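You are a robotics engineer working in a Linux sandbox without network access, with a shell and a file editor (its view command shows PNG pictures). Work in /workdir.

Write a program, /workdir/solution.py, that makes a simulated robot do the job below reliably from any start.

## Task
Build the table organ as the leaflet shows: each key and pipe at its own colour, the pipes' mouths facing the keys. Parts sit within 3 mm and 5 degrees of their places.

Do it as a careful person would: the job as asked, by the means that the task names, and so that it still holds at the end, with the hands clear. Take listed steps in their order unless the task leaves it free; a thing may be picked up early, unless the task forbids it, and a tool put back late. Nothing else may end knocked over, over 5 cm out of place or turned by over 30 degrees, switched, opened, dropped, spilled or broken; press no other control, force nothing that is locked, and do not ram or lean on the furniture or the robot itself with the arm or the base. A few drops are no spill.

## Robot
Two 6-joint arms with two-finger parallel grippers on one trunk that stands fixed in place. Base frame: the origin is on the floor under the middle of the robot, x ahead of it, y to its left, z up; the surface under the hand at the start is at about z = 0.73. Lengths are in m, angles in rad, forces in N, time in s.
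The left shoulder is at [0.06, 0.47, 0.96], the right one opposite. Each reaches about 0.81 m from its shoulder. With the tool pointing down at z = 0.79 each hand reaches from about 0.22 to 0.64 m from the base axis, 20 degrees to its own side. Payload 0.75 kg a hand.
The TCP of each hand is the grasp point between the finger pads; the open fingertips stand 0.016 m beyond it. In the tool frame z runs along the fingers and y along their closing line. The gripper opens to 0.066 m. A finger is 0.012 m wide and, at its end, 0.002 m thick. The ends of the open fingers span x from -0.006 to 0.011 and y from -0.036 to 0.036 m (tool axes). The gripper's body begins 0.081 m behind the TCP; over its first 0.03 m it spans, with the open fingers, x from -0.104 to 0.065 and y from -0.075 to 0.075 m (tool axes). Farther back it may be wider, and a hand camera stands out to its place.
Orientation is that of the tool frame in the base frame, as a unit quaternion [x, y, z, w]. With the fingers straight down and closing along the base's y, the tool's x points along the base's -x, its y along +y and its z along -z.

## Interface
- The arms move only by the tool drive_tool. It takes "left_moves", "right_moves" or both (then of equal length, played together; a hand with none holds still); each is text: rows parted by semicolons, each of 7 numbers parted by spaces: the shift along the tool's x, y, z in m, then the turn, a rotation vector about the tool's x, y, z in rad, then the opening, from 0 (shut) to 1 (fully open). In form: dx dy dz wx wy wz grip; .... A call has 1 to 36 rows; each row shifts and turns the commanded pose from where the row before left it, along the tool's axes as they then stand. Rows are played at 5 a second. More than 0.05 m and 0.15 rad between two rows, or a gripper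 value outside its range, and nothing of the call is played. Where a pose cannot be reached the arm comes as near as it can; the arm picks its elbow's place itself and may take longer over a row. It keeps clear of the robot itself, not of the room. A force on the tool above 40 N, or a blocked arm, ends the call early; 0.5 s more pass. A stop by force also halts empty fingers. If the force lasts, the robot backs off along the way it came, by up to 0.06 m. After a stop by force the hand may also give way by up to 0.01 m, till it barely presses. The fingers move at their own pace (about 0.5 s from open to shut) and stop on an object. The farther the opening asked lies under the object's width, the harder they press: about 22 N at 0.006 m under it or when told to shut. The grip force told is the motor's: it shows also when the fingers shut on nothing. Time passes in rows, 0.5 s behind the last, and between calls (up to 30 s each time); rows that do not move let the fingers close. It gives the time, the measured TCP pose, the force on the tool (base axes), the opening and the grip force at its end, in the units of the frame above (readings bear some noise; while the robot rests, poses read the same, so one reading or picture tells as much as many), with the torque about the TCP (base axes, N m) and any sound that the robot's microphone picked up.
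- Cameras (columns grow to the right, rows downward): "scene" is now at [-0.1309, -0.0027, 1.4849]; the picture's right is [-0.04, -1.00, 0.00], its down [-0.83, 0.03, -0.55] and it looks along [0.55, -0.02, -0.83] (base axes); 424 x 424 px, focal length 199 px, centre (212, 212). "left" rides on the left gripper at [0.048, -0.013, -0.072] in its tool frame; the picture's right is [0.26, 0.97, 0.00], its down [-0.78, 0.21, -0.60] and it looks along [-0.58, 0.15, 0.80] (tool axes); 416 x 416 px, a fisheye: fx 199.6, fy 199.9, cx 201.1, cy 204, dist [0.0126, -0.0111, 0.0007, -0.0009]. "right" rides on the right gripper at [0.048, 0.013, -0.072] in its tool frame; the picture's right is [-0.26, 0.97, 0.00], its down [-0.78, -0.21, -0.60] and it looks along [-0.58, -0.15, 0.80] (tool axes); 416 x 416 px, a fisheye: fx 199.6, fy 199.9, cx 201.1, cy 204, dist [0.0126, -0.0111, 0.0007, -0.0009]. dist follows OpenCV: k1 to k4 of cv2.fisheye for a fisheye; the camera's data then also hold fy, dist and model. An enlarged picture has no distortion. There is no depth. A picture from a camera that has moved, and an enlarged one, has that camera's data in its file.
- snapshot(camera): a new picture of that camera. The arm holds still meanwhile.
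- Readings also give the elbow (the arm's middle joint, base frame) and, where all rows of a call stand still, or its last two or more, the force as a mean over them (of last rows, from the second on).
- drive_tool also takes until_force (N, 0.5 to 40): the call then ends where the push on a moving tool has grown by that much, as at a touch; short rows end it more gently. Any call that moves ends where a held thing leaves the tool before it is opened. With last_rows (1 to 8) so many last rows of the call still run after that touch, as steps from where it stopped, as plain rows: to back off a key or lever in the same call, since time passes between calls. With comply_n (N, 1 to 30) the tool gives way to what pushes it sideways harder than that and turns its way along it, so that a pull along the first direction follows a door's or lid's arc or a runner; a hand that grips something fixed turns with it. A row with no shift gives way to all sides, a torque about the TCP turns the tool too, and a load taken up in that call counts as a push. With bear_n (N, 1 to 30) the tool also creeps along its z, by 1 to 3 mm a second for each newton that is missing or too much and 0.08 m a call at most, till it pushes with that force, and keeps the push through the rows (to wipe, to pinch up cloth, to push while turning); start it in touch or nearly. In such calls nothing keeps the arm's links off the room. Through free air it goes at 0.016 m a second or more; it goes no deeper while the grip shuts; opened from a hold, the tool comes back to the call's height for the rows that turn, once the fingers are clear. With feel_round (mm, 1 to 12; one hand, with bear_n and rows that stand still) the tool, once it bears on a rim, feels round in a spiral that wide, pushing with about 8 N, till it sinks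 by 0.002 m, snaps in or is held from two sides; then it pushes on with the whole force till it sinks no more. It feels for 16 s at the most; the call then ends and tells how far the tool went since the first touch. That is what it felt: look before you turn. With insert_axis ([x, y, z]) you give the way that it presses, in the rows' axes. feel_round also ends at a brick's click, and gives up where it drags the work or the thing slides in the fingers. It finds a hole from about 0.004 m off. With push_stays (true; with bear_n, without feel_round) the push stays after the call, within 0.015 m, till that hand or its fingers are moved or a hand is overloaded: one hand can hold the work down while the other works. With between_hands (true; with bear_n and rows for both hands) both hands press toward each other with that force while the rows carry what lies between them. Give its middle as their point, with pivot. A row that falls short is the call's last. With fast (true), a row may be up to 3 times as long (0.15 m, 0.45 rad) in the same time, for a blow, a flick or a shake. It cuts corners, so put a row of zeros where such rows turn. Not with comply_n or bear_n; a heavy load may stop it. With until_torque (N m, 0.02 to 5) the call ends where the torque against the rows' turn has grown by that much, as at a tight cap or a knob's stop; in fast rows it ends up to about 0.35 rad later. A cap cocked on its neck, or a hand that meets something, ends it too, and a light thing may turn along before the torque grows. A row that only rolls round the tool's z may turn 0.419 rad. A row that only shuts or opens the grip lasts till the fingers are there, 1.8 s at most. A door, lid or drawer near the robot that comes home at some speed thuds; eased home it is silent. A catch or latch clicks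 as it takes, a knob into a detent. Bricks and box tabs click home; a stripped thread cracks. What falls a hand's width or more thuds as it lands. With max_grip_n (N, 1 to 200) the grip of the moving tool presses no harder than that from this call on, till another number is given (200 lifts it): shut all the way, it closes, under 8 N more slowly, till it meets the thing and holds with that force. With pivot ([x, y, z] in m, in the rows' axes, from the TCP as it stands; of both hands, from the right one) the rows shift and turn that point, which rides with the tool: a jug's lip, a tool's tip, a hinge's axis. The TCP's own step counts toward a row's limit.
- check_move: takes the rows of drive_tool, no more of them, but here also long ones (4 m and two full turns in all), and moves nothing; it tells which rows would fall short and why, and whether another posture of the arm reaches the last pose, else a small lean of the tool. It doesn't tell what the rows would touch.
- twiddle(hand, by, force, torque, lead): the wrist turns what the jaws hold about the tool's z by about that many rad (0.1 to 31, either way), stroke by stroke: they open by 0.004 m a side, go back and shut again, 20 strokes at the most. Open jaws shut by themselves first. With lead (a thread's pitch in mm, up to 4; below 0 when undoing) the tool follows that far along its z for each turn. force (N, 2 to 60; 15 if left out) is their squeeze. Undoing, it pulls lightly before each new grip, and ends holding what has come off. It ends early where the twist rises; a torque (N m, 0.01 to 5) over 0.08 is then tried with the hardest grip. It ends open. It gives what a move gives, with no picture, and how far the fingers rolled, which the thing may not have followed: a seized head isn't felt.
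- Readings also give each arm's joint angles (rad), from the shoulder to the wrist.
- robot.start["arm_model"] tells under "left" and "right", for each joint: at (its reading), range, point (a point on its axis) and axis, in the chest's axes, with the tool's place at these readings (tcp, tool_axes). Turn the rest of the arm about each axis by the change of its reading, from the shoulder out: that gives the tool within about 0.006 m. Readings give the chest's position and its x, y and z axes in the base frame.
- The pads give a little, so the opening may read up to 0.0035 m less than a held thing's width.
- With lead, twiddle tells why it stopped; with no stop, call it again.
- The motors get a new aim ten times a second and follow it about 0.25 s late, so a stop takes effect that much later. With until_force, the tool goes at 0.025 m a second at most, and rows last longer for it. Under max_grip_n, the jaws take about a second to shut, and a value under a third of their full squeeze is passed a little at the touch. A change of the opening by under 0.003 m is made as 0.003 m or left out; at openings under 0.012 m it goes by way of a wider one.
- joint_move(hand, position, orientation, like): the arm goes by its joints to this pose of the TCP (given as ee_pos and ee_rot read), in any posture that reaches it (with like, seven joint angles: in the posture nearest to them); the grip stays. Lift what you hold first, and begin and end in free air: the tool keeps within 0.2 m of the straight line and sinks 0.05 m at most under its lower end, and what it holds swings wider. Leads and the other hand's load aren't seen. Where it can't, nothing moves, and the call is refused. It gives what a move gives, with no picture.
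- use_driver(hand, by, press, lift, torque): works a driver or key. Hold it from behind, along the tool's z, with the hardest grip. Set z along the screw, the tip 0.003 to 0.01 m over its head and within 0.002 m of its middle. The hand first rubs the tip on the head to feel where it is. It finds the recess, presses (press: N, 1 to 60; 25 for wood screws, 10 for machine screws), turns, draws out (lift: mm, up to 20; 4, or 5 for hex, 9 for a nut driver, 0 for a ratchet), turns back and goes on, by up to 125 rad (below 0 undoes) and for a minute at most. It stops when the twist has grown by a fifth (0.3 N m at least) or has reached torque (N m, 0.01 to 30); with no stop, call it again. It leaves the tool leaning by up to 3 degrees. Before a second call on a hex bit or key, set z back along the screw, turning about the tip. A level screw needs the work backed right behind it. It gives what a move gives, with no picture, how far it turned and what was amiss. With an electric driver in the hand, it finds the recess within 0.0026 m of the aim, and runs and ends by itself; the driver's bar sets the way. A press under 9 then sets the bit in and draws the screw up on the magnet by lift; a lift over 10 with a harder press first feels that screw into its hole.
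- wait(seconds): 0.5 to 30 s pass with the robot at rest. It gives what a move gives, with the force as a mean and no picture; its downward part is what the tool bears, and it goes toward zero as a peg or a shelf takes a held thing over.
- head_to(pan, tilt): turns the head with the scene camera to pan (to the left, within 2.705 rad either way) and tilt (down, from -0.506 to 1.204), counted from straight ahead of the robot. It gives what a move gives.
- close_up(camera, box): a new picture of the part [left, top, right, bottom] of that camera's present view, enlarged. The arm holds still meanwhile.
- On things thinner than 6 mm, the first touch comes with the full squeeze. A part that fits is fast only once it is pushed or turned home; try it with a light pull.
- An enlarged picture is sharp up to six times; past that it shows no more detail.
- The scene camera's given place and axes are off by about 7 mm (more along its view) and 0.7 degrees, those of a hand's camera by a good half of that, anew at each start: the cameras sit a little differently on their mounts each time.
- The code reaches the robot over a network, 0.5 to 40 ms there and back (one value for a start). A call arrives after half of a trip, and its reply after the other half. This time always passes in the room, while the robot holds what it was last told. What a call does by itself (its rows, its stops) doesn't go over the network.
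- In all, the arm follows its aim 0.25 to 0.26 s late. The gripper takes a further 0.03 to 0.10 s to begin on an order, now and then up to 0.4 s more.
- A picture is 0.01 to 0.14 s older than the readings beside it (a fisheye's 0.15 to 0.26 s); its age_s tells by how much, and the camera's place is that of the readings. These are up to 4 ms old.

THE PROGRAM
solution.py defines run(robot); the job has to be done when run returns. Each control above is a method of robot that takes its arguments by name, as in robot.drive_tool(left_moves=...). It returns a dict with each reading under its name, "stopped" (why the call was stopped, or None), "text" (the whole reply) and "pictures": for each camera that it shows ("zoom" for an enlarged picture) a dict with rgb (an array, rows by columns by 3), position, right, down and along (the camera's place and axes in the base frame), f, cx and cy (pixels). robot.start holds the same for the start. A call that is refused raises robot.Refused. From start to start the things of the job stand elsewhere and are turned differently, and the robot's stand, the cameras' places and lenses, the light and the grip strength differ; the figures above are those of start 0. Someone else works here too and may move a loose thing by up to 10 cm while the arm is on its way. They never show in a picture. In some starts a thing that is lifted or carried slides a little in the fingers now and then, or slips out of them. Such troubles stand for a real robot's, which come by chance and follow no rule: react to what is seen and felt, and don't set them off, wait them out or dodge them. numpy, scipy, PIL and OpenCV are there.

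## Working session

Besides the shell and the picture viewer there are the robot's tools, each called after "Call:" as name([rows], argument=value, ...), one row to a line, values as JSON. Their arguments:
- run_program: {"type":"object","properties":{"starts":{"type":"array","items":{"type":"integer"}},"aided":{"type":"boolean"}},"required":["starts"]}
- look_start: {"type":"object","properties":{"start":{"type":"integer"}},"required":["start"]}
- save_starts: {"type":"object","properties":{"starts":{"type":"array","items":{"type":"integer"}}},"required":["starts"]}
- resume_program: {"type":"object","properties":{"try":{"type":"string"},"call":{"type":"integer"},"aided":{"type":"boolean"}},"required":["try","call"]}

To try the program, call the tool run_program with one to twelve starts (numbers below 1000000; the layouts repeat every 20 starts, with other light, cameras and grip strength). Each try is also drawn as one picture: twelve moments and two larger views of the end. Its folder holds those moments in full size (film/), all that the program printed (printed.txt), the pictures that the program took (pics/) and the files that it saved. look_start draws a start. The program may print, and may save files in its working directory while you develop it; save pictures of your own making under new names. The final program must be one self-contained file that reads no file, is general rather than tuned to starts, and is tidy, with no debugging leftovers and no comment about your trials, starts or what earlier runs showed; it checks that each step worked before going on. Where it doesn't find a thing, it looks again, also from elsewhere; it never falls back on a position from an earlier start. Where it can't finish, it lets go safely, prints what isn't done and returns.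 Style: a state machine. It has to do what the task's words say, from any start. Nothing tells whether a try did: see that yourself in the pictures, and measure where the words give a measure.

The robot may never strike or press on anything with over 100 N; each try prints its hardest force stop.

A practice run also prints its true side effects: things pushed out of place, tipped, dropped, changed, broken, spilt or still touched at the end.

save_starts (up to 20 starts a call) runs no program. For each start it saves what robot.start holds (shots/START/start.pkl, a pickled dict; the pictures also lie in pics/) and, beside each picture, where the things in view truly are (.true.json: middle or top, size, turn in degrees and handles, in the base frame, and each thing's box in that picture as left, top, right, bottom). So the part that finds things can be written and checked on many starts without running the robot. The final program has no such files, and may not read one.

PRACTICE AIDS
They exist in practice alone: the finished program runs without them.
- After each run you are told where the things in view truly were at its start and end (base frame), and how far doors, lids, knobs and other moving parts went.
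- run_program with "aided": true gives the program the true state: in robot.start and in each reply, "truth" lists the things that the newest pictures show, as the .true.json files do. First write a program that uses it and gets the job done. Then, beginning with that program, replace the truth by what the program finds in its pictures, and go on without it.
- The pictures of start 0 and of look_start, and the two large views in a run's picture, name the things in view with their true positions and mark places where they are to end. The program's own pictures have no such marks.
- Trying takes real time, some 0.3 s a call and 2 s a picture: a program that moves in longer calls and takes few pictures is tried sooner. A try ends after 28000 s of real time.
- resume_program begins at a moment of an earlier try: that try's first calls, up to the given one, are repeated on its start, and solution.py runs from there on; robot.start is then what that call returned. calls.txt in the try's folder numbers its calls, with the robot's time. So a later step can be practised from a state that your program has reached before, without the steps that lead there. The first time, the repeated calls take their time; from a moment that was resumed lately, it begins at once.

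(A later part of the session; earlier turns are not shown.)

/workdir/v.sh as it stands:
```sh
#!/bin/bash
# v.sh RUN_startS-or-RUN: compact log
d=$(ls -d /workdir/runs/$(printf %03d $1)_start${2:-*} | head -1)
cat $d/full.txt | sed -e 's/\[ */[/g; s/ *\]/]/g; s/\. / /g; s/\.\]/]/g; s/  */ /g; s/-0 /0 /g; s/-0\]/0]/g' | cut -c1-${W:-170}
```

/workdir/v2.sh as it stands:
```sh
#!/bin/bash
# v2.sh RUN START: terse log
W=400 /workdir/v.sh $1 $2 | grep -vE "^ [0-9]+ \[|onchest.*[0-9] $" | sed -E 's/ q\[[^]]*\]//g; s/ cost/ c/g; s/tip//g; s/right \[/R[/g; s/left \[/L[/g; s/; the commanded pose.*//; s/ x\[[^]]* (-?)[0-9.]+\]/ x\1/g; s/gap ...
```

Call:
run_program(starts=[178,198,169,189,160,180,174,171,163,167,177,179])

```text
start 178: the program ran to its end; ended at 1412 s after 1323 calls; force stops 0; side effects: none; picture: runs/033_start178/film.png
truly, at the start (base frame, m): organ wind chest middle [0.529, -0.015, 0.769], turned -177.0 degrees; black key rail middle [0.215, 0.072, 0.748], turned -89.0 degrees; pipe rack board middle [0.302, -0.027, 0.75], turned -95.0 degrees; red organ key middle [0.549, -0.377, 0.738], turned 10.0 degrees; orange organ key middle [0.246, -0.388, 0.738], turned -117.0 degrees; yellow organ key middle [0.423, -0.531, 0.738], turned -125.0 degrees; green organ key middle [0.269, -0.292, 0.738], turned -134.0 degrees; teal organ key middle [0.313, -0.526, 0.738], turned 21.0 degrees; blue organ key middle [0.443, -0.394, 0.738], turned -73.0 degrees; purple organ key middle [0.392, -0.334, 0.738], turned 96.0 degrees; pink organ key middle [0.45, -0.236, 0.738], turned -125.0 degrees; red lipped organ pipe middle [0.548, 0.215, 0.841], turned -57.0 degrees; orange lipped organ pipe middle [0.5, 0.321, 0.833], turned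 -79.0 degrees; yellow lipped organ pipe middle [0.573, 0.163, 0.825], turned -60.0 degrees; green lipped organ pipe middle [0.524, 0.268, 0.821], turned -45.0 degrees; teal lipped organ pipe middle [0.459, 0.239, 0.815], turned -71.0 degrees
truly, at the end (base frame, m): organ wind chest middle [0.43, -0.018, 0.769], turned 169.0 degrees; black key rail middle [0.432, -0.01, 0.805], turned 169.0 degrees; pipe rack board middle [0.42, -0.072, 0.806], turned 169.0 degrees; red organ key middle [0.562, -0.001, 0.804], turned 169.0 degrees; orange organ key middle [0.526, 0.005, 0.804], turned 169.0 degrees; yellow organ key middle [0.491, 0.012, 0.804], turned 169.0 degrees; green organ key middle [0.455, 0.018, 0.804], turned 169.0 degrees; teal organ key middle [0.42, 0.025, 0.804], turned 169.0 degrees; blue organ key middle [0.383, 0.033, 0.804], turned 169.0 degrees; purple organ key middle [0.349, 0.038, 0.804], turned 169.0 degrees; pink organ key middle [0.314, 0.045, 0.804], turned 169.0 degrees; red lipped organ pipe middle [0.543, -0.094, 0.891], turned 169.0 degrees; orange lipped organ pipe middle [0.508, -0.088, 0.883], turned 169.0 degrees; yellow lipped organ pipe middle [0.473, -0.081, 0.875], turned 170.0 degrees; green lipped organ pipe middle [0.438, -0.074, 0.872], turned 169.0 degrees; teal lipped organ pipe middle [0.403, -0.067, 0.865], turned 169.0 degrees
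Setback: the red pipe doesn't sit right.
The organ is built.

start 198: the program ran to its end; ended at 1585 s after 1509 calls; force stops 0; side effects: none; picture: runs/033_start198/film.png
truly, at the start (base frame, m): organ wind chest middle [0.529, -0.015, 0.769], turned -177.0 degrees; black key rail middle [0.215, 0.072, 0.748], turned -89.0 degrees; pipe rack board middle [0.302, -0.027, 0.75], turned -95.0 degrees; red organ key middle [0.549, -0.377, 0.738], turned 10.0 degrees; orange organ key middle [0.246, -0.388, 0.738], turned -117.0 degrees; yellow organ key middle [0.423, -0.531, 0.738], turned -125.0 degrees; green organ key middle [0.269, -0.292, 0.738], turned -134.0 degrees; teal organ key middle [0.313, -0.526, 0.738], turned 21.0 degrees; blue organ key middle [0.443, -0.394, 0.738], turned -73.0 degrees; purple organ key middle [0.392, -0.334, 0.738], turned 96.0 degrees; pink organ key middle [0.45, -0.236, 0.738], turned -125.0 degrees; red lipped organ pipe middle [0.548, 0.215, 0.841], turned -57.0 degrees; orange lipped organ pipe middle [0.5, 0.321, 0.833], turned -79.0 degrees; yellow lipped organ pipe middle [0.573, 0.163, 0.825], turned -60.0 degrees; green lipped organ pipe middle [0.524, 0.268, 0.821], turned -45.0 degrees; teal lipped organ pipe middle [0.459, 0.239, 0.815], turned -71.0 degrees
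truly, at the end (base frame, m): organ wind chest middle [0.429, -0.019, 0.769], turned 169.0 degrees; black key rail middle [0.431, -0.012, 0.805], turned 169.0 degrees; pipe rack board middle [0.418, -0.075, 0.806], turned -11.0 degrees; red organ key middle [0.561, -0.003, 0.804], turned 169.0 degrees; orange organ key middle [0.526, 0.002, 0.804], turned 169.0 degrees; yellow organ key middle [0.49, 0.01, 0.804], turned 169.0 degrees; green organ key middle [0.455, 0.017, 0.804], turned 169.0 degrees; teal organ key middle [0.42, 0.023, 0.804], turned 169.0 degrees; blue organ key middle [0.384, 0.03, 0.804], turned 169.0 degrees; purple organ key middle [0.349, 0.036, 0.804], turned 169.0 degrees; pink organ key middle [0.313, 0.044, 0.804], turned 169.0 degrees; red lipped organ pipe middle [0.541, -0.095, 0.891], turned 168.0 degrees; orange lipped organ pipe middle [0.507, -0.09, 0.883], turned 169.0 degrees; yellow lipped organ pipe middle [0.472, -0.083, 0.875], turned 170.0 degrees; green lipped organ pipe middle [0.437, -0.076, 0.872], turned 170.0 degrees; teal lipped organ pipe middle [0.399, -0.07, 0.865], turned 169.0 degrees
Setback: the yellow pipe doesn't sit right.
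Setback: the yellow pipe has to be set in anew.
Setback: the blue pipe doesn't sit right.
Setback: the red pipe doesn't sit right.
The organ is built.

start 169: the program ran to its end; ended at 1689 s after 1573 calls; force stops 0; side effects: none; picture: runs/033_start169/film.png
truly, at the start (base frame, m): organ wind chest middle [0.617, -0.064, 0.769], turned 8.0 degrees; black key rail middle [0.315, -0.192, 0.748], turned -95.0 degrees; pipe rack board middle [0.398, -0.116, 0.75], turned -90.0 degrees; red organ key middle [0.632, -0.418, 0.738], turned -69.0 degrees; orange organ key middle [0.369, -0.506, 0.738], turned 97.0 degrees; yellow organ key middle [0.612, -0.662, 0.738], turned 167.0 degrees; green organ key middle [0.354, -0.396, 0.738], turned -73.0 degrees; teal organ key middle [0.376, -0.577, 0.738], turned 57.0 degrees; blue organ key middle [0.516, -0.585, 0.738], turned -36.0 degrees; purple organ key middle [0.43, -0.452, 0.738], turned -93.0 degrees; pink organ key middle [0.607, -0.278, 0.738], turned 90.0 degrees; red lipped organ pipe middle [0.545, 0.2, 0.841], turned -73.0 degrees; orange lipped organ pipe middle [0.527, 0.315, 0.833], turned -95.0 degrees; yellow lipped organ pipe middle [0.553, 0.142, 0.825], turned -76.0 degrees; green lipped organ pipe middle [0.536, 0.257, 0.821], turned -61.0 degrees; teal lipped organ pipe middle [0.465, 0.246, 0.815], turned -87.0 degrees
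truly, at the end (base frame, m): organ wind chest middle [0.439, -0.031, 0.769], turned 1.0 degrees; black key rail middle [0.44, -0.039, 0.805], turned -179.0 degrees; pipe rack board middle [0.438, 0.025, 0.806], turned 1.0 degrees; red organ key middle [0.315, -0.074, 0.804], turned 1.0 degrees; orange organ key middle [0.351, -0.072, 0.804], turned 1.0 degrees; yellow organ key middle [0.386, -0.072, 0.804], turned 1.0 degrees; green organ key middle [0.422, -0.072, 0.804], turned 1.0 degrees; teal organ key middle [0.459, -0.071, 0.804], turned 2.0 degrees; blue organ key middle [0.495, -0.07, 0.804], turned 2.0 degrees; purple organ key middle [0.53, -0.07, 0.804], turned 1.0 degrees; pink organ key middle [0.567, -0.068, 0.804], turned 2.0 degrees; red lipped organ pipe middle [0.312, 0.021, 0.891], turned 1.0 degrees; orange lipped organ pipe middle [0.349, 0.021, 0.883], turned 1.0 degrees; yellow lipped organ pipe middle [0.384, 0.022, 0.875], turned 1.0 degrees; green lipped organ pipe middle [0.421, 0.022, 0.872], turned 1.0 degrees; teal lipped organ pipe middle [0.456, 0.024, 0.865], turned 1.0 degrees
Setback: the pink key can't be taken to its place as it is held.
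The organ is built.

start 189: the program ran to its end; ended at 1731 s after 1584 calls; force stops 0; side effects: none; picture: runs/033_start189/film.png
truly, at the start (base frame, m): organ wind chest middle [0.617, -0.064, 0.769], turned 8.0 degrees; black key rail middle [0.315, -0.192, 0.748], turned -95.0 degrees; pipe rack board middle [0.398, -0.116, 0.75], turned -91.0 degrees; red organ key middle [0.632, -0.419, 0.738], turned -69.0 degrees; orange organ key middle [0.369, -0.506, 0.738], turned 97.0 degrees; yellow organ key middle [0.612, -0.662, 0.738], turned 167.0 degrees; green organ key middle [0.354, -0.396, 0.738], turned -73.0 degrees; teal organ key middle [0.376, -0.577, 0.738], turned 57.0 degrees; blue organ key middle [0.516, -0.585, 0.738], turned -36.0 degrees; purple organ key middle [0.43, -0.452, 0.738], turned -93.0 degrees; pink organ key middle [0.607, -0.278, 0.738], turned 90.0 degrees; red lipped organ pipe middle [0.545, 0.199, 0.841], turned -73.0 degrees; orange lipped organ pipe middle [0.527, 0.315, 0.833], turned -95.0 degrees; yellow lipped organ pipe middle [0.553, 0.142, 0.825], turned -76.0 degrees; green lipped organ pipe middle [0.536, 0.256, 0.821], turned -61.0 degrees; teal lipped organ pipe middle [0.465, 0.246, 0.815], turned -87.0 degrees
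truly, at the end (base frame, m): organ wind chest middle [0.44, -0.035, 0.769], turned 1.0 degrees; black key rail middle [0.441, -0.043, 0.805], turned -179.0 degrees; pipe rack board middle [0.439, 0.021, 0.806], turned 1.0 degrees; red organ key middle [0.315, -0.079, 0.804], turned 1.0 degrees; orange organ key middle [0.351, -0.077, 0.804], turned 1.0 degrees; yellow organ key middle [0.388, -0.077, 0.804], turned 1.0 degrees; green organ key middle [0.423, -0.076, 0.804], turned 1.0 degrees; teal organ key middle [0.46, -0.075, 0.804], turned 1.0 degrees; blue organ key middle [0.496, -0.074, 0.804], turned 2.0 degrees; purple organ key middle [0.532, -0.073, 0.804], turned 2.0 degrees; pink organ key middle [0.568, -0.073, 0.804], turned 2.0 degrees; red lipped organ pipe middle [0.313, 0.017, 0.891], turned 1.0 degrees; orange lipped organ pipe middle [0.349, 0.017, 0.883], turned 2.0 degrees; yellow lipped organ pipe middle [0.386, 0.018, 0.875], turned 1.0 degrees; green lipped organ pipe middle [0.422, 0.019, 0.872], turned 1.0 degrees; teal lipped organ pipe middle [0.457, 0.02, 0.865], turned 1.0 degrees
Setback: the pink key can't be taken to its place as it is held.
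Setback: the orange pipe doesn't sit right.
Setback: the pink pipe can't be taken to its place as it is held.
Setback: the purple pipe can't be taken to its place as it is held.
The organ is built.

start 160: the program ran to its end; ended at 1762 s after 1724 calls; force stops 0; side effects: none; picture: runs/033_start160/film.png
truly, at the start (base frame, m): organ wind chest middle [0.497, -0.026, 0.769], turned 87.0 degrees; black key rail middle [0.271, 0.009, 0.748], turned -91.0 degrees; pipe rack board middle [0.358, -0.001, 0.75], turned -95.0 degrees; red organ key middle [0.597, -0.286, 0.738], turned -168.0 degrees; orange organ key middle [0.373, -0.339, 0.738], turned -80.0 degrees; yellow organ key middle [0.498, -0.514, 0.738], turned -172.0 degrees; green organ key middle [0.317, -0.236, 0.738], turned -97.0 degrees; teal organ key middle [0.336, -0.468, 0.738], turned -174.0 degrees; blue organ key middle [0.466, -0.332, 0.738], turned 154.0 degrees; purple organ key middle [0.333, -0.287, 0.738], turned -88.0 degrees; pink organ key middle [0.488, -0.251, 0.738], turned -85.0 degrees; red lipped organ pipe middle [0.448, 0.271, 0.841], turned -81.0 degrees; orange lipped organ pipe middle [0.445, 0.388, 0.833], turned -103.0 degrees; yellow lipped organ pipe middle [0.45, 0.213, 0.825], turned -84.0 degrees; green lipped organ pipe middle [0.447, 0.329, 0.821], turned -69.0 degrees; teal lipped organ pipe middle [0.375, 0.328, 0.815], turned -95.0 degrees
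truly, at the end (base frame, m): organ wind chest middle [0.497, -0.026, 0.769], turned 87.0 degrees; black key rail middle [0.506, -0.026, 0.805], turned -93.0 degrees; pipe rack board middle [0.442, -0.023, 0.806], turned -93.0 degrees; red organ key middle [0.532, -0.153, 0.804], turned 88.0 degrees; orange organ key middle [0.533, -0.118, 0.804], turned 87.0 degrees; yellow organ key middle [0.535, -0.082, 0.804], turned 87.0 degrees; green organ key middle [0.537, -0.046, 0.804], turned 88.0 degrees; teal organ key middle [0.538, -0.009, 0.804], turned 88.0 degrees; blue organ key middle [0.539, 0.026, 0.804], turned 88.0 degrees; purple organ key middle [0.541, 0.063, 0.804], turned 88.0 degrees; pink organ key middle [0.543, 0.099, 0.804], turned 87.0 degrees; red lipped organ pipe middle [0.438, -0.149, 0.891], turned 87.0 degrees; orange lipped organ pipe middle [0.44, -0.113, 0.883], turned 88.0 degrees; yellow lipped organ pipe middle [0.441, -0.077, 0.875], turned 88.0 degrees; green lipped organ pipe middle [0.443, -0.041, 0.872], turned 88.0 degrees; teal lipped organ pipe middle [0.444, -0.005, 0.865], turned 87.0 degrees
Setback: the blue key isn't in the hand as it should be.
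Setback: the blue key isn't in the hand as it should be.
Setback: the pink key can't be taken to its place as it is held.
Setback: the red pipe doesn't sit right.
Setback: the key rail doesn't sit right.
Setback: no hand can reach the key rail.
Setback: no hand can reach the key rail.
Setback: no hand can reach the key rail.
Setback: no hand can reach the key rail.
Setback: the key rail isn't to be seen.
Setback: no hand can reach the key rail.
Setback: no hand can reach the key rail.
Not in place: key rail.

start 180: the program ran to its end; ended at 2040 s after 1985 calls; force stops 0; side effects: none; picture: runs/033_start180/film.png
truly, at the start (base frame, m): organ wind chest middle [0.497, -0.026, 0.769], turned 87.0 degrees; black key rail middle [0.271, 0.009, 0.748], turned -91.0 degrees; pipe rack board middle [0.358, -0.001, 0.75], turned -95.0 degrees; red organ key middle [0.597, -0.286, 0.738], turned -168.0 degrees; orange organ key middle [0.373, -0.339, 0.738], turned -80.0 degrees; yellow organ key middle [0.498, -0.514, 0.738], turned -172.0 degrees; green organ key middle [0.317, -0.236, 0.738], turned -97.0 degrees; teal organ key middle [0.336, -0.468, 0.738], turned -174.0 degrees; blue organ key middle [0.466, -0.332, 0.738], turned 154.0 degrees; purple organ key middle [0.333, -0.287, 0.738], turned -88.0 degrees; pink organ key middle [0.488, -0.251, 0.738], turned -85.0 degrees; red lipped organ pipe middle [0.448, 0.271, 0.841], turned -81.0 degrees; orange lipped organ pipe middle [0.445, 0.388, 0.833], turned -103.0 degrees; yellow lipped organ pipe middle [0.45, 0.213, 0.825], turned -84.0 degrees; green lipped organ pipe middle [0.447, 0.329, 0.821], turned -69.0 degrees; teal lipped organ pipe middle [0.375, 0.328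, 0.815], turned -95.0 degrees
truly, at the end (base frame, m): organ wind chest middle [0.499, -0.024, 0.769], turned 87.0 degrees; black key rail middle [0.507, -0.025, 0.805], turned -93.0 degrees; pipe rack board middle [0.444, -0.021, 0.806], turned -93.0 degrees; red organ key middle [0.534, -0.152, 0.804], turned 88.0 degrees; orange organ key middle [0.535, -0.116, 0.804], turned 88.0 degrees; yellow organ key middle [0.536, -0.08, 0.804], turned 88.0 degrees; green organ key middle [0.537, -0.044, 0.804], turned 88.0 degrees; teal organ key middle [0.54, -0.008, 0.804], turned 88.0 degrees; blue organ key middle [0.541, 0.028, 0.804], turned 87.0 degrees; purple organ key middle [0.543, 0.064, 0.804], turned 87.0 degrees; pink organ key middle [0.546, 0.099, 0.804], turned 87.0 degrees; red lipped organ pipe middle [0.439, -0.147, 0.891], turned 87.0 degrees; orange lipped organ pipe middle [0.441, -0.112, 0.883], turned 88.0 degrees; yellow lipped organ pipe middle [0.442, -0.075, 0.875], turned 88.0 degrees; green lipped organ pipe middle [0.443, -0.039, 0.872], turned 88.0 degrees; teal lipped organ pipe middle [0.446, -0.004, 0.865], turned 88.0 degrees
Setback: the teal key doesn't go in.
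Setback: the pink key can't be taken to its place as it is held.
Setback: the teal pipe can't be lined up.
Setback: the teal pipe doesn't go in.
Setback: the key rail doesn't sit right.
Setback: no hand can reach the key rail.
Setback: no hand can reach the place of the key rail.
Setback: no hand can reach the key rail.
Setback: the key rail isn't to be seen.
Setback: no hand can reach the key rail.
Setback: the key rail isn't to be seen.
Setback: no hand can reach the key rail.
Not in place: key rail.

start 174: the program ran to its end; ended at 1785 s after 1808 calls; force stops 0; side effects: none; picture: runs/033_start174/film.png
truly, at the start (base frame, m): organ wind chest middle [0.551, 0.0, 0.769], turned 156.0 degrees; black key rail middle [0.24, 0.034, 0.748], turned -92.0 degrees; pipe rack board middle [0.299, -0.08, 0.75], turned -92.0 degrees; red organ key middle [0.464, -0.342, 0.738], turned -96.0 degrees; orange organ key middle [0.25, -0.441, 0.738], turned 176.0 degrees; yellow organ key middle [0.457, -0.453, 0.738], turned 95.0 degrees; green organ key middle [0.275, -0.28, 0.738], turned -84.0 degrees; teal organ key middle [0.441, -0.534, 0.738], turned 73.0 degrees; blue organ key middle [0.432, -0.397, 0.738], turned -89.0 degrees; purple organ key middle [0.246, -0.326, 0.738], turned -91.0 degrees; pink organ key middle [0.375, -0.218, 0.738], turned -30.0 degrees; red lipped organ pipe middle [0.402, 0.3, 0.841], turned -70.0 degrees; orange lipped organ pipe middle [0.377, 0.414, 0.833], turned -92.0 degrees; yellow lipped organ pipe middle [0.414, 0.244, 0.825], turned -73.0 degrees; green lipped organ pipe middle [0.39, 0.357, 0.821], turned -58.0 degrees; teal lipped organ pipe middle [0.319, 0.343, 0.815], turned -84.0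 degrees
truly, at the end (base frame, m): organ wind chest middle [0.478, 0.024, 0.769], turned 163.0 degrees; black key rail middle [0.481, 0.032, 0.805], turned 163.0 degrees; pipe rack board middle [0.462, -0.029, 0.806], turned 163.0 degrees; red organ key middle [0.611, 0.025, 0.804], turned 163.0 degrees; orange organ key middle [0.576, 0.035, 0.804], turned 163.0 degrees; yellow organ key middle [0.542, 0.047, 0.804], turned 163.0 degrees; green organ key middle [0.508, 0.058, 0.804], turned 163.0 degrees; teal organ key middle [0.474, 0.068, 0.804], turned 163.0 degrees; blue organ key middle [0.439, 0.079, 0.804], turned 163.0 degrees; purple organ key middle [0.405, 0.09, 0.804], turned 163.0 degrees; pink organ key middle [0.369, 0.1, 0.804], turned 163.0 degrees; red lipped organ pipe middle [0.587, -0.066, 0.891], turned 162.0 degrees; orange lipped organ pipe middle [0.548, -0.055, 0.883], turned 163.0 degrees; yellow lipped organ pipe middle [0.514, -0.044, 0.875], turned 164.0 degrees; green lipped organ pipe middle [0.48, -0.033, 0.872], turned 163.0 degrees; teal lipped organ pipe middle [0.445, -0.022, 0.865], turned 162.0 degrees
Setback: the red key can't be taken to its place as it is held.
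Setback: the red key can't be taken to its place as it is held.
Setback: the orange pipe doesn't sit right.
Setback: the orange pipe doesn't sit right.
Setback: the left arm can't reach there.
Setback: the orange pipe doesn't sit right.
The organ is built.

start 171: the program ran to its end; ended at 1602 s after 1592 calls; force stops 0; side effects: none; picture: runs/033_start171/film.png
truly, at the start (base frame, m): organ wind chest middle [0.545, 0.056, 0.769], turned -92.0 degrees; black key rail middle [0.3, 0.068, 0.748], turned -90.0 degrees; pipe rack board middle [0.391, 0.055, 0.75], turned -87.0 degrees; red organ key middle [0.556, -0.237, 0.738], turned -89.0 degrees; orange organ key middle [0.381, -0.287, 0.738], turned -85.0 degrees; yellow organ key middle [0.507, -0.414, 0.738], turned 50.0 degrees; green organ key middle [0.429, -0.174, 0.738], turned 118.0 degrees; teal organ key middle [0.348, -0.392, 0.738], turned 169.0 degrees; blue organ key middle [0.492, -0.339, 0.738], turned -98.0 degrees; purple organ key middle [0.425, -0.242, 0.738], turned -83.0 degrees; pink organ key middle [0.568, -0.175, 0.738], turned -75.0 degrees; red lipped organ pipe middle [0.474, 0.353, 0.841], turned -105.0 degrees; orange lipped organ pipe middle [0.52, 0.46, 0.833], turned -127.0 degrees; yellow lipped organ pipe middle [0.451, 0.3, 0.825], turned -108.0 degrees; green lipped organ pipe middle [0.497, 0.406, 0.821], turned -93.0 degrees; teal lipped organ pipe middle [0.431, 0.435, 0.815], turned -119.0 degrees
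truly, at the end (base frame, m): organ wind chest middle [0.5, 0.053, 0.769], turned -92.0 degrees; black key rail middle [0.492, 0.053, 0.805], turned -92.0 degrees; pipe rack board middle [0.556, 0.051, 0.806], turned -92.0 degrees; red organ key middle [0.465, 0.18, 0.804], turned -92.0 degrees; orange organ key middle [0.464, 0.145, 0.804], turned -92.0 degrees; yellow organ key middle [0.462, 0.109, 0.804], turned -92.0 degrees; green organ key middle [0.461, 0.072, 0.804], turned -92.0 degrees; teal organ key middle [0.46, 0.037, 0.804], turned -92.0 degrees; blue organ key middle [0.457, 0.0, 0.804], turned -92.0 degrees; purple organ key middle [0.457, -0.035, 0.804], turned -92.0 degrees; pink organ key middle [0.456, -0.072, 0.804], turned -92.0 degrees; red lipped organ pipe middle [0.559, 0.177, 0.891], turned -92.0 degrees; orange lipped organ pipe middle [0.558, 0.141, 0.883], turned -93.0 degrees; yellow lipped organ pipe middle [0.557, 0.105, 0.875], turned -92.0 degrees; green lipped organ pipe middle [0.556, 0.069, 0.872], turned -93.0 degrees; teal lipped organ pipe middle [0.554, 0.033, 0.865], turned -93.0 degrees
Setback: the red key can't be taken to its place as it is held.
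Setback: the orange key isn't where it was.
The organ is built.

start 163: the program ran to its end; ended at 1457 s after 1502 calls; force stops 0; side effects: none; picture: runs/033_start163/film.png
truly, at the start (base frame, m): organ wind chest middle [0.487, 0.013, 0.769], turned -91.0 degrees; black key rail middle [0.278, -0.01, 0.748], turned -89.0 degrees; pipe rack board middle [0.358, 0.013, 0.75], turned -90.0 degrees; red organ key middle [0.454, -0.296, 0.738], turned -92.0 degrees; orange organ key middle [0.347, -0.377, 0.738], turned -63.0 degrees; yellow organ key middle [0.491, -0.453, 0.738], turned 158.0 degrees; green organ key middle [0.325, -0.222, 0.738], turned 110.0 degrees; teal organ key middle [0.286, -0.492, 0.738], turned 144.0 degrees; blue organ key middle [0.562, -0.329, 0.738], turned -117.0 degrees; purple organ key middle [0.301, -0.294, 0.738], turned -73.0 degrees; pink organ key middle [0.562, -0.229, 0.738], turned 3.0 degrees; red lipped organ pipe middle [0.471, 0.332, 0.841], turned -74.0 degrees; orange lipped organ pipe middle [0.455, 0.448, 0.833], turned -96.0 degrees; yellow lipped organ pipe middle [0.479, 0.275, 0.825], turned -77.0 degrees; green lipped organ pipe middle [0.463, 0.389, 0.821], turned -62.0 degrees; teal lipped organ pipe middle [0.391, 0.38, 0.815], turned -88.0 degrees
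truly, at the end (base frame, m): organ wind chest middle [0.488, 0.013, 0.769], turned -91.0 degrees; black key rail middle [0.48, 0.013, 0.805], turned -91.0 degrees; pipe rack board middle [0.543, 0.012, 0.806], turned -91.0 degrees; red organ key middle [0.449, 0.14, 0.804], turned -91.0 degrees; orange organ key middle [0.448, 0.104, 0.804], turned -91.0 degrees; yellow organ key middle [0.448, 0.068, 0.804], turned -91.0 degrees; green organ key middle [0.448, 0.032, 0.804], turned -91.0 degrees; teal organ key middle [0.448, -0.005, 0.804], turned -90.0 degrees; blue organ key middle [0.448, -0.04, 0.804], turned -91.0 degrees; purple organ key middle [0.446, -0.076, 0.804], turned -90.0 degrees; pink organ key middle [0.447, -0.112, 0.804], turned -91.0 degrees; red lipped organ pipe middle [0.544, 0.139, 0.891], turned -91.0 degrees; orange lipped organ pipe middle [0.543, 0.102, 0.883], turned -91.0 degrees; yellow lipped organ pipe middle [0.542, 0.067, 0.875], turned -90.0 degrees; green lipped organ pipe middle [0.542, 0.031, 0.872], turned -91.0 degrees; teal lipped organ pipe middle [0.542, -0.006, 0.865], turned -91.0 degrees
Setback: the right arm was stopped: stopped in row 7 (right hand): the held thing left the tool; the commanded pose is now the measured one.
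Setback: the red key isn't where it was.
Setback: the red key isn't where it was.
Setback: the red key isn't where it was.
Setback: the left arm was stopped: stopped in row 8 (left hand): the held thing left the tool; the commanded pose is now the measured one.
The organ is built.

start 167: the program ran to its end; ended at 1440 s after 1518 calls; force stops 0; side effects: none; picture: runs/033_start167/film.png
truly, at the start (base frame, m): organ wind chest middle [0.507, -0.026, 0.769], turned -90.0 degrees; black key rail middle [0.269, -0.088, 0.748], turned -92.0 degrees; pipe rack board middle [0.333, 0.051, 0.75], turned -92.0 degrees; red organ key middle [0.539, -0.341, 0.738], turned -73.0 degrees; orange organ key middle [0.335, -0.45, 0.738], turned -168.0 degrees; yellow organ key middle [0.471, -0.484, 0.738], turned -147.0 degrees; green organ key middle [0.355, -0.179, 0.738], turned -77.0 degrees; teal organ key middle [0.407, -0.467, 0.738], turned 6.0 degrees; blue organ key middle [0.361, -0.283, 0.738], turned -112.0 degrees; purple organ key middle [0.414, -0.363, 0.738], turned -97.0 degrees; pink organ key middle [0.541, -0.261, 0.738], turned -93.0 degrees; red lipped organ pipe middle [0.558, 0.262, 0.841], turned -92.0 degrees; orange lipped organ pipe middle [0.579, 0.377, 0.833], turned -114.0 degrees; yellow lipped organ pipe middle [0.547, 0.205, 0.825], turned -95.0 degrees; green lipped organ pipe middle [0.568, 0.319, 0.821], turned -80.0 degrees; teal lipped organ pipe middle [0.497, 0.332, 0.815], turned -106.0 degrees
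truly, at the end (base frame, m): organ wind chest middle [0.507, -0.026, 0.769], turned -90.0 degrees; black key rail middle [0.499, -0.026, 0.805], turned 90.0 degrees; pipe rack board middle [0.562, -0.027, 0.806], turned -90.0 degrees; red organ key middle [0.467, 0.1, 0.804], turned -90.0 degrees; orange organ key middle [0.467, 0.064, 0.804], turned -90.0 degrees; yellow organ key middle [0.468, 0.028, 0.804], turned -90.0 degrees; green organ key middle [0.467, -0.008, 0.804], turned -90.0 degrees; teal organ key middle [0.466, -0.045, 0.804], turned -90.0 degrees; blue organ key middle [0.467, -0.08, 0.804], turned -90.0 degrees; purple organ key middle [0.467, -0.116, 0.804], turned -90.0 degrees; pink organ key middle [0.468, -0.153, 0.804], turned -90.0 degrees; red lipped organ pipe middle [0.561, 0.099, 0.891], turned -90.0 degrees; orange lipped organ pipe middle [0.561, 0.064, 0.883], turned -90.0 degrees; yellow lipped organ pipe middle [0.561, 0.028, 0.875], turned -90.0 degrees; green lipped organ pipe middle [0.561, -0.009, 0.872], turned -90.0 degrees; teal lipped organ pipe middle [0.561, -0.045, 0.865], turned -91.0 degrees
Setback: the red key can't be taken to its place as it is held.
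Setback: the orange key doesn't go in.
Setback: the orange pipe doesn't sit right.
Setback: the red pipe doesn't sit right.
The organ is built.

start 177: the program ran to its end; ended at 1504 s after 1546 calls; force stops 0; side effects: none; picture: runs/033_start177/film.png
truly, at the start (base frame, m): organ wind chest middle [0.441, -0.096, 0.769], turned -88.0 degrees; black key rail middle [0.24, -0.09, 0.748], turned -89.0 degrees; pipe rack board middle [0.299, -0.12, 0.75], turned -89.0 degrees; red organ key middle [0.477, -0.391, 0.738], turned -80.0 degrees; orange organ key middle [0.345, -0.51, 0.738], turned -96.0 degrees; yellow organ key middle [0.476, -0.53, 0.738], turned -108.0 degrees; green organ key middle [0.288, -0.335, 0.738], turned -96.0 degrees; teal organ key middle [0.23, -0.453, 0.738], turned -17.0 degrees; blue organ key middle [0.465, -0.459, 0.738], turned -65.0 degrees; purple organ key middle [0.354, -0.413, 0.738], turned -112.0 degrees; pink organ key middle [0.466, -0.325, 0.738], turned -106.0 degrees; red lipped organ pipe middle [0.36, 0.249, 0.841], turned -64.0 degrees; orange lipped organ pipe middle [0.324, 0.36, 0.833], turned -86.0 degrees; yellow lipped organ pipe middle [0.377, 0.193, 0.825], turned -67.0 degrees; green lipped organ pipe middle [0.342, 0.304, 0.821], turned -52.0 degrees; teal lipped organ pipe middle [0.273, 0.283, 0.815], turned -78.0 degrees
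truly, at the end (base frame, m): organ wind chest middle [0.441, -0.096, 0.769], turned -88.0 degrees; black key rail middle [0.205, -0.143, 0.748], turned -89.0 degrees; pipe rack board middle [0.496, -0.095, 0.806], turned -88.0 degrees; red organ key middle [0.395, 0.028, 0.804], turned -87.0 degrees; orange organ key middle [0.396, -0.008, 0.804], turned -88.0 degrees; yellow organ key middle [0.399, -0.044, 0.804], turned -87.0 degrees; green organ key middle [0.4, -0.08, 0.804], turned -87.0 degrees; teal organ key middle [0.401, -0.116, 0.804], turned -88.0 degrees; blue organ key middle [0.402, -0.153, 0.804], turned -88.0 degrees; purple organ key middle [0.404, -0.188, 0.804], turned -88.0 degrees; pink organ key middle [0.406, -0.224, 0.804], turned -88.0 degrees; red lipped organ pipe middle [0.49, 0.031, 0.891], turned -87.0 degrees; orange lipped organ pipe middle [0.492, -0.004, 0.883], turned -87.0 degrees; yellow lipped organ pipe middle [0.493, -0.04, 0.875], turned -88.0 degrees; green lipped organ pipe middle [0.495, -0.076, 0.872], turned -87.0 degrees; teal lipped organ pipe middle [0.495, -0.112, 0.865], turned -88.0 degrees
Setback: the key rail isn't where it was.
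Setback: the key rail isn't to be seen.
Setback: the key rail isn't to be seen.
Setback: the key rail isn't to be seen.
Setback: the key rail isn't to be seen.
Setback: the key rail isn't to be seen.
Setback: the key rail isn't to be seen.
Setback: the key rail isn't to be seen.
Not in place: key rail.

start 179: the program ran to its end; ended at 1311 s after 1355 calls; force stops 0; side effects: none; picture: runs/033_start179/film.png
truly, at the start (base frame, m): organ wind chest middle [0.484, 0.017, 0.769], turned -88.0 degrees; black key rail middle [0.249, -0.061, 0.748], turned -90.0 degrees; pipe rack board middle [0.298, 0.025, 0.75], turned -91.0 degrees; red organ key middle [0.601, -0.286, 0.738], turned -5.0 degrees; orange organ key middle [0.312, -0.347, 0.738], turned -110.0 degrees; yellow organ key middle [0.544, -0.481, 0.738], turned 125.0 degrees; green organ key middle [0.365, -0.218, 0.738], turned 100.0 degrees; teal organ key middle [0.324, -0.402, 0.738], turned 89.0 degrees; blue organ key middle [0.547, -0.392, 0.738], turned -124.0 degrees; purple organ key middle [0.428, -0.335, 0.738], turned -105.0 degrees; pink organ key middle [0.475, -0.246, 0.738], turned 93.0 degrees; red lipped organ pipe middle [0.512, 0.322, 0.841], turned -75.0 degrees; orange lipped organ pipe middle [0.497, 0.438, 0.833], turned -97.0 degrees; yellow lipped organ pipe middle [0.52, 0.265, 0.825], turned -78.0 degrees; green lipped organ pipe middle [0.505, 0.379, 0.821], turned -63.0 degrees; teal lipped organ pipe middle [0.433, 0.371, 0.815], turned -89.0 degrees
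truly, at the end (base frame, m): organ wind chest middle [0.484, 0.016, 0.769], turned -88.0 degrees; black key rail middle [0.477, 0.015, 0.805], turned -88.0 degrees; pipe rack board middle [0.54, 0.018, 0.806], turned -88.0 degrees; red organ key middle [0.44, 0.14, 0.804], turned -88.0 degrees; orange organ key middle [0.441, 0.105, 0.804], turned -88.0 degrees; yellow organ key middle [0.443, 0.068, 0.804], turned -88.0 degrees; green organ key middle [0.444, 0.032, 0.804], turned -88.0 degrees; teal organ key middle [0.445, -0.004, 0.804], turned -87.0 degrees; blue organ key middle [0.446, -0.039, 0.804], turned -88.0 degrees; purple organ key middle [0.447, -0.075, 0.804], turned -88.0 degrees; pink organ key middle [0.448, -0.112, 0.804], turned -88.0 degrees; red lipped organ pipe middle [0.534, 0.144, 0.891], turned -88.0 degrees; orange lipped organ pipe middle [0.536, 0.108, 0.883], turned -87.0 degrees; yellow lipped organ pipe middle [0.537, 0.072, 0.875], turned -88.0 degrees; green lipped organ pipe middle [0.538, 0.036, 0.872], turned -88.0 degrees; teal lipped organ pipe middle [0.54, 0.0, 0.865], turned -88.0 degrees
Setback: the red key can't be taken to its place as it is held.
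Setback: the red key isn't where it was.
The organ is built.
```

```bash
cd /workdir && ./v2.sh 33 177 | awk '/key rail:/{p=1} p' | head -30 | cut -c1-130; ls runs/033_start177; grep -n "snapshot\|close_up" runs/033_start177/calls.txt | awk -F: '{print $2}' | awk '$1>540 && $1<680{printf "%s%s ",$1,($NF=="snapshot"?"s":"z")}'
```

```text
[510 452s] key rail: R[0 0 23] z[0 0 -1] x g16 c0.16
Setback: the key rail isn't where it was.
survey [528] missing ['key rail'] chest [443.66 -101.32] -87.7
looked [562] missing ['key rail']
Setback: the key rail isn't to be seen.
survey [569] missing ['key rail'] chest [443.66 -101.31] -87.7
looked [603] missing ['key rail']
Setback: the key rail isn't to be seen.
 nofit 610 key rail 0.47 82
 nofit 610 key rail 0.46 78
survey [610] missing ['key rail'] chest [443.66 -101.3] -87.7
looked [643] missing ['key rail']
Setback: the key rail isn't to be seen.
 nofit 650 key rail 0.45 81
 nofit 650 key rail 0.47 87
survey [650] missing ['key rail'] chest [443.66 -101.29] -87.7
 nofit 658 key rail 0.43 20
looked [684] missing ['key rail']
Setback: the key rail isn't to be seen.
survey [691] missing ['key rail'] chest [443.66 -101.3] -87.7
looked [724] missing ['key rail']
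Setback: the key rail isn't to be seen.
survey [731] missing ['key rail'] chest [443.66 -101.29] -87.7
 nofit 735 key rail 0.48 44
 nofit 735 key rail 0.48 43
 nofit 739 key rail 0.42 20
 nofit 766 key rail 0.47 44
 nofit 766 key rail 0.32 25
 nofit 766 key rail 0.33 24
looked [766] missing ['key rail']
calls.txt
film
film.png
full.txt
log.pkl
pics
printed.txt
solution.py
544s 547s 550s 559s 562s 567z 568z 569z 573s 577s 581s 585s 588s 591s 600s 603s 608z 609z 610z 614s 618s 622s 626s 629s 632s 640s 643s 648z 649z 650z 654s 658s 662s 666s 669s 672s 
```

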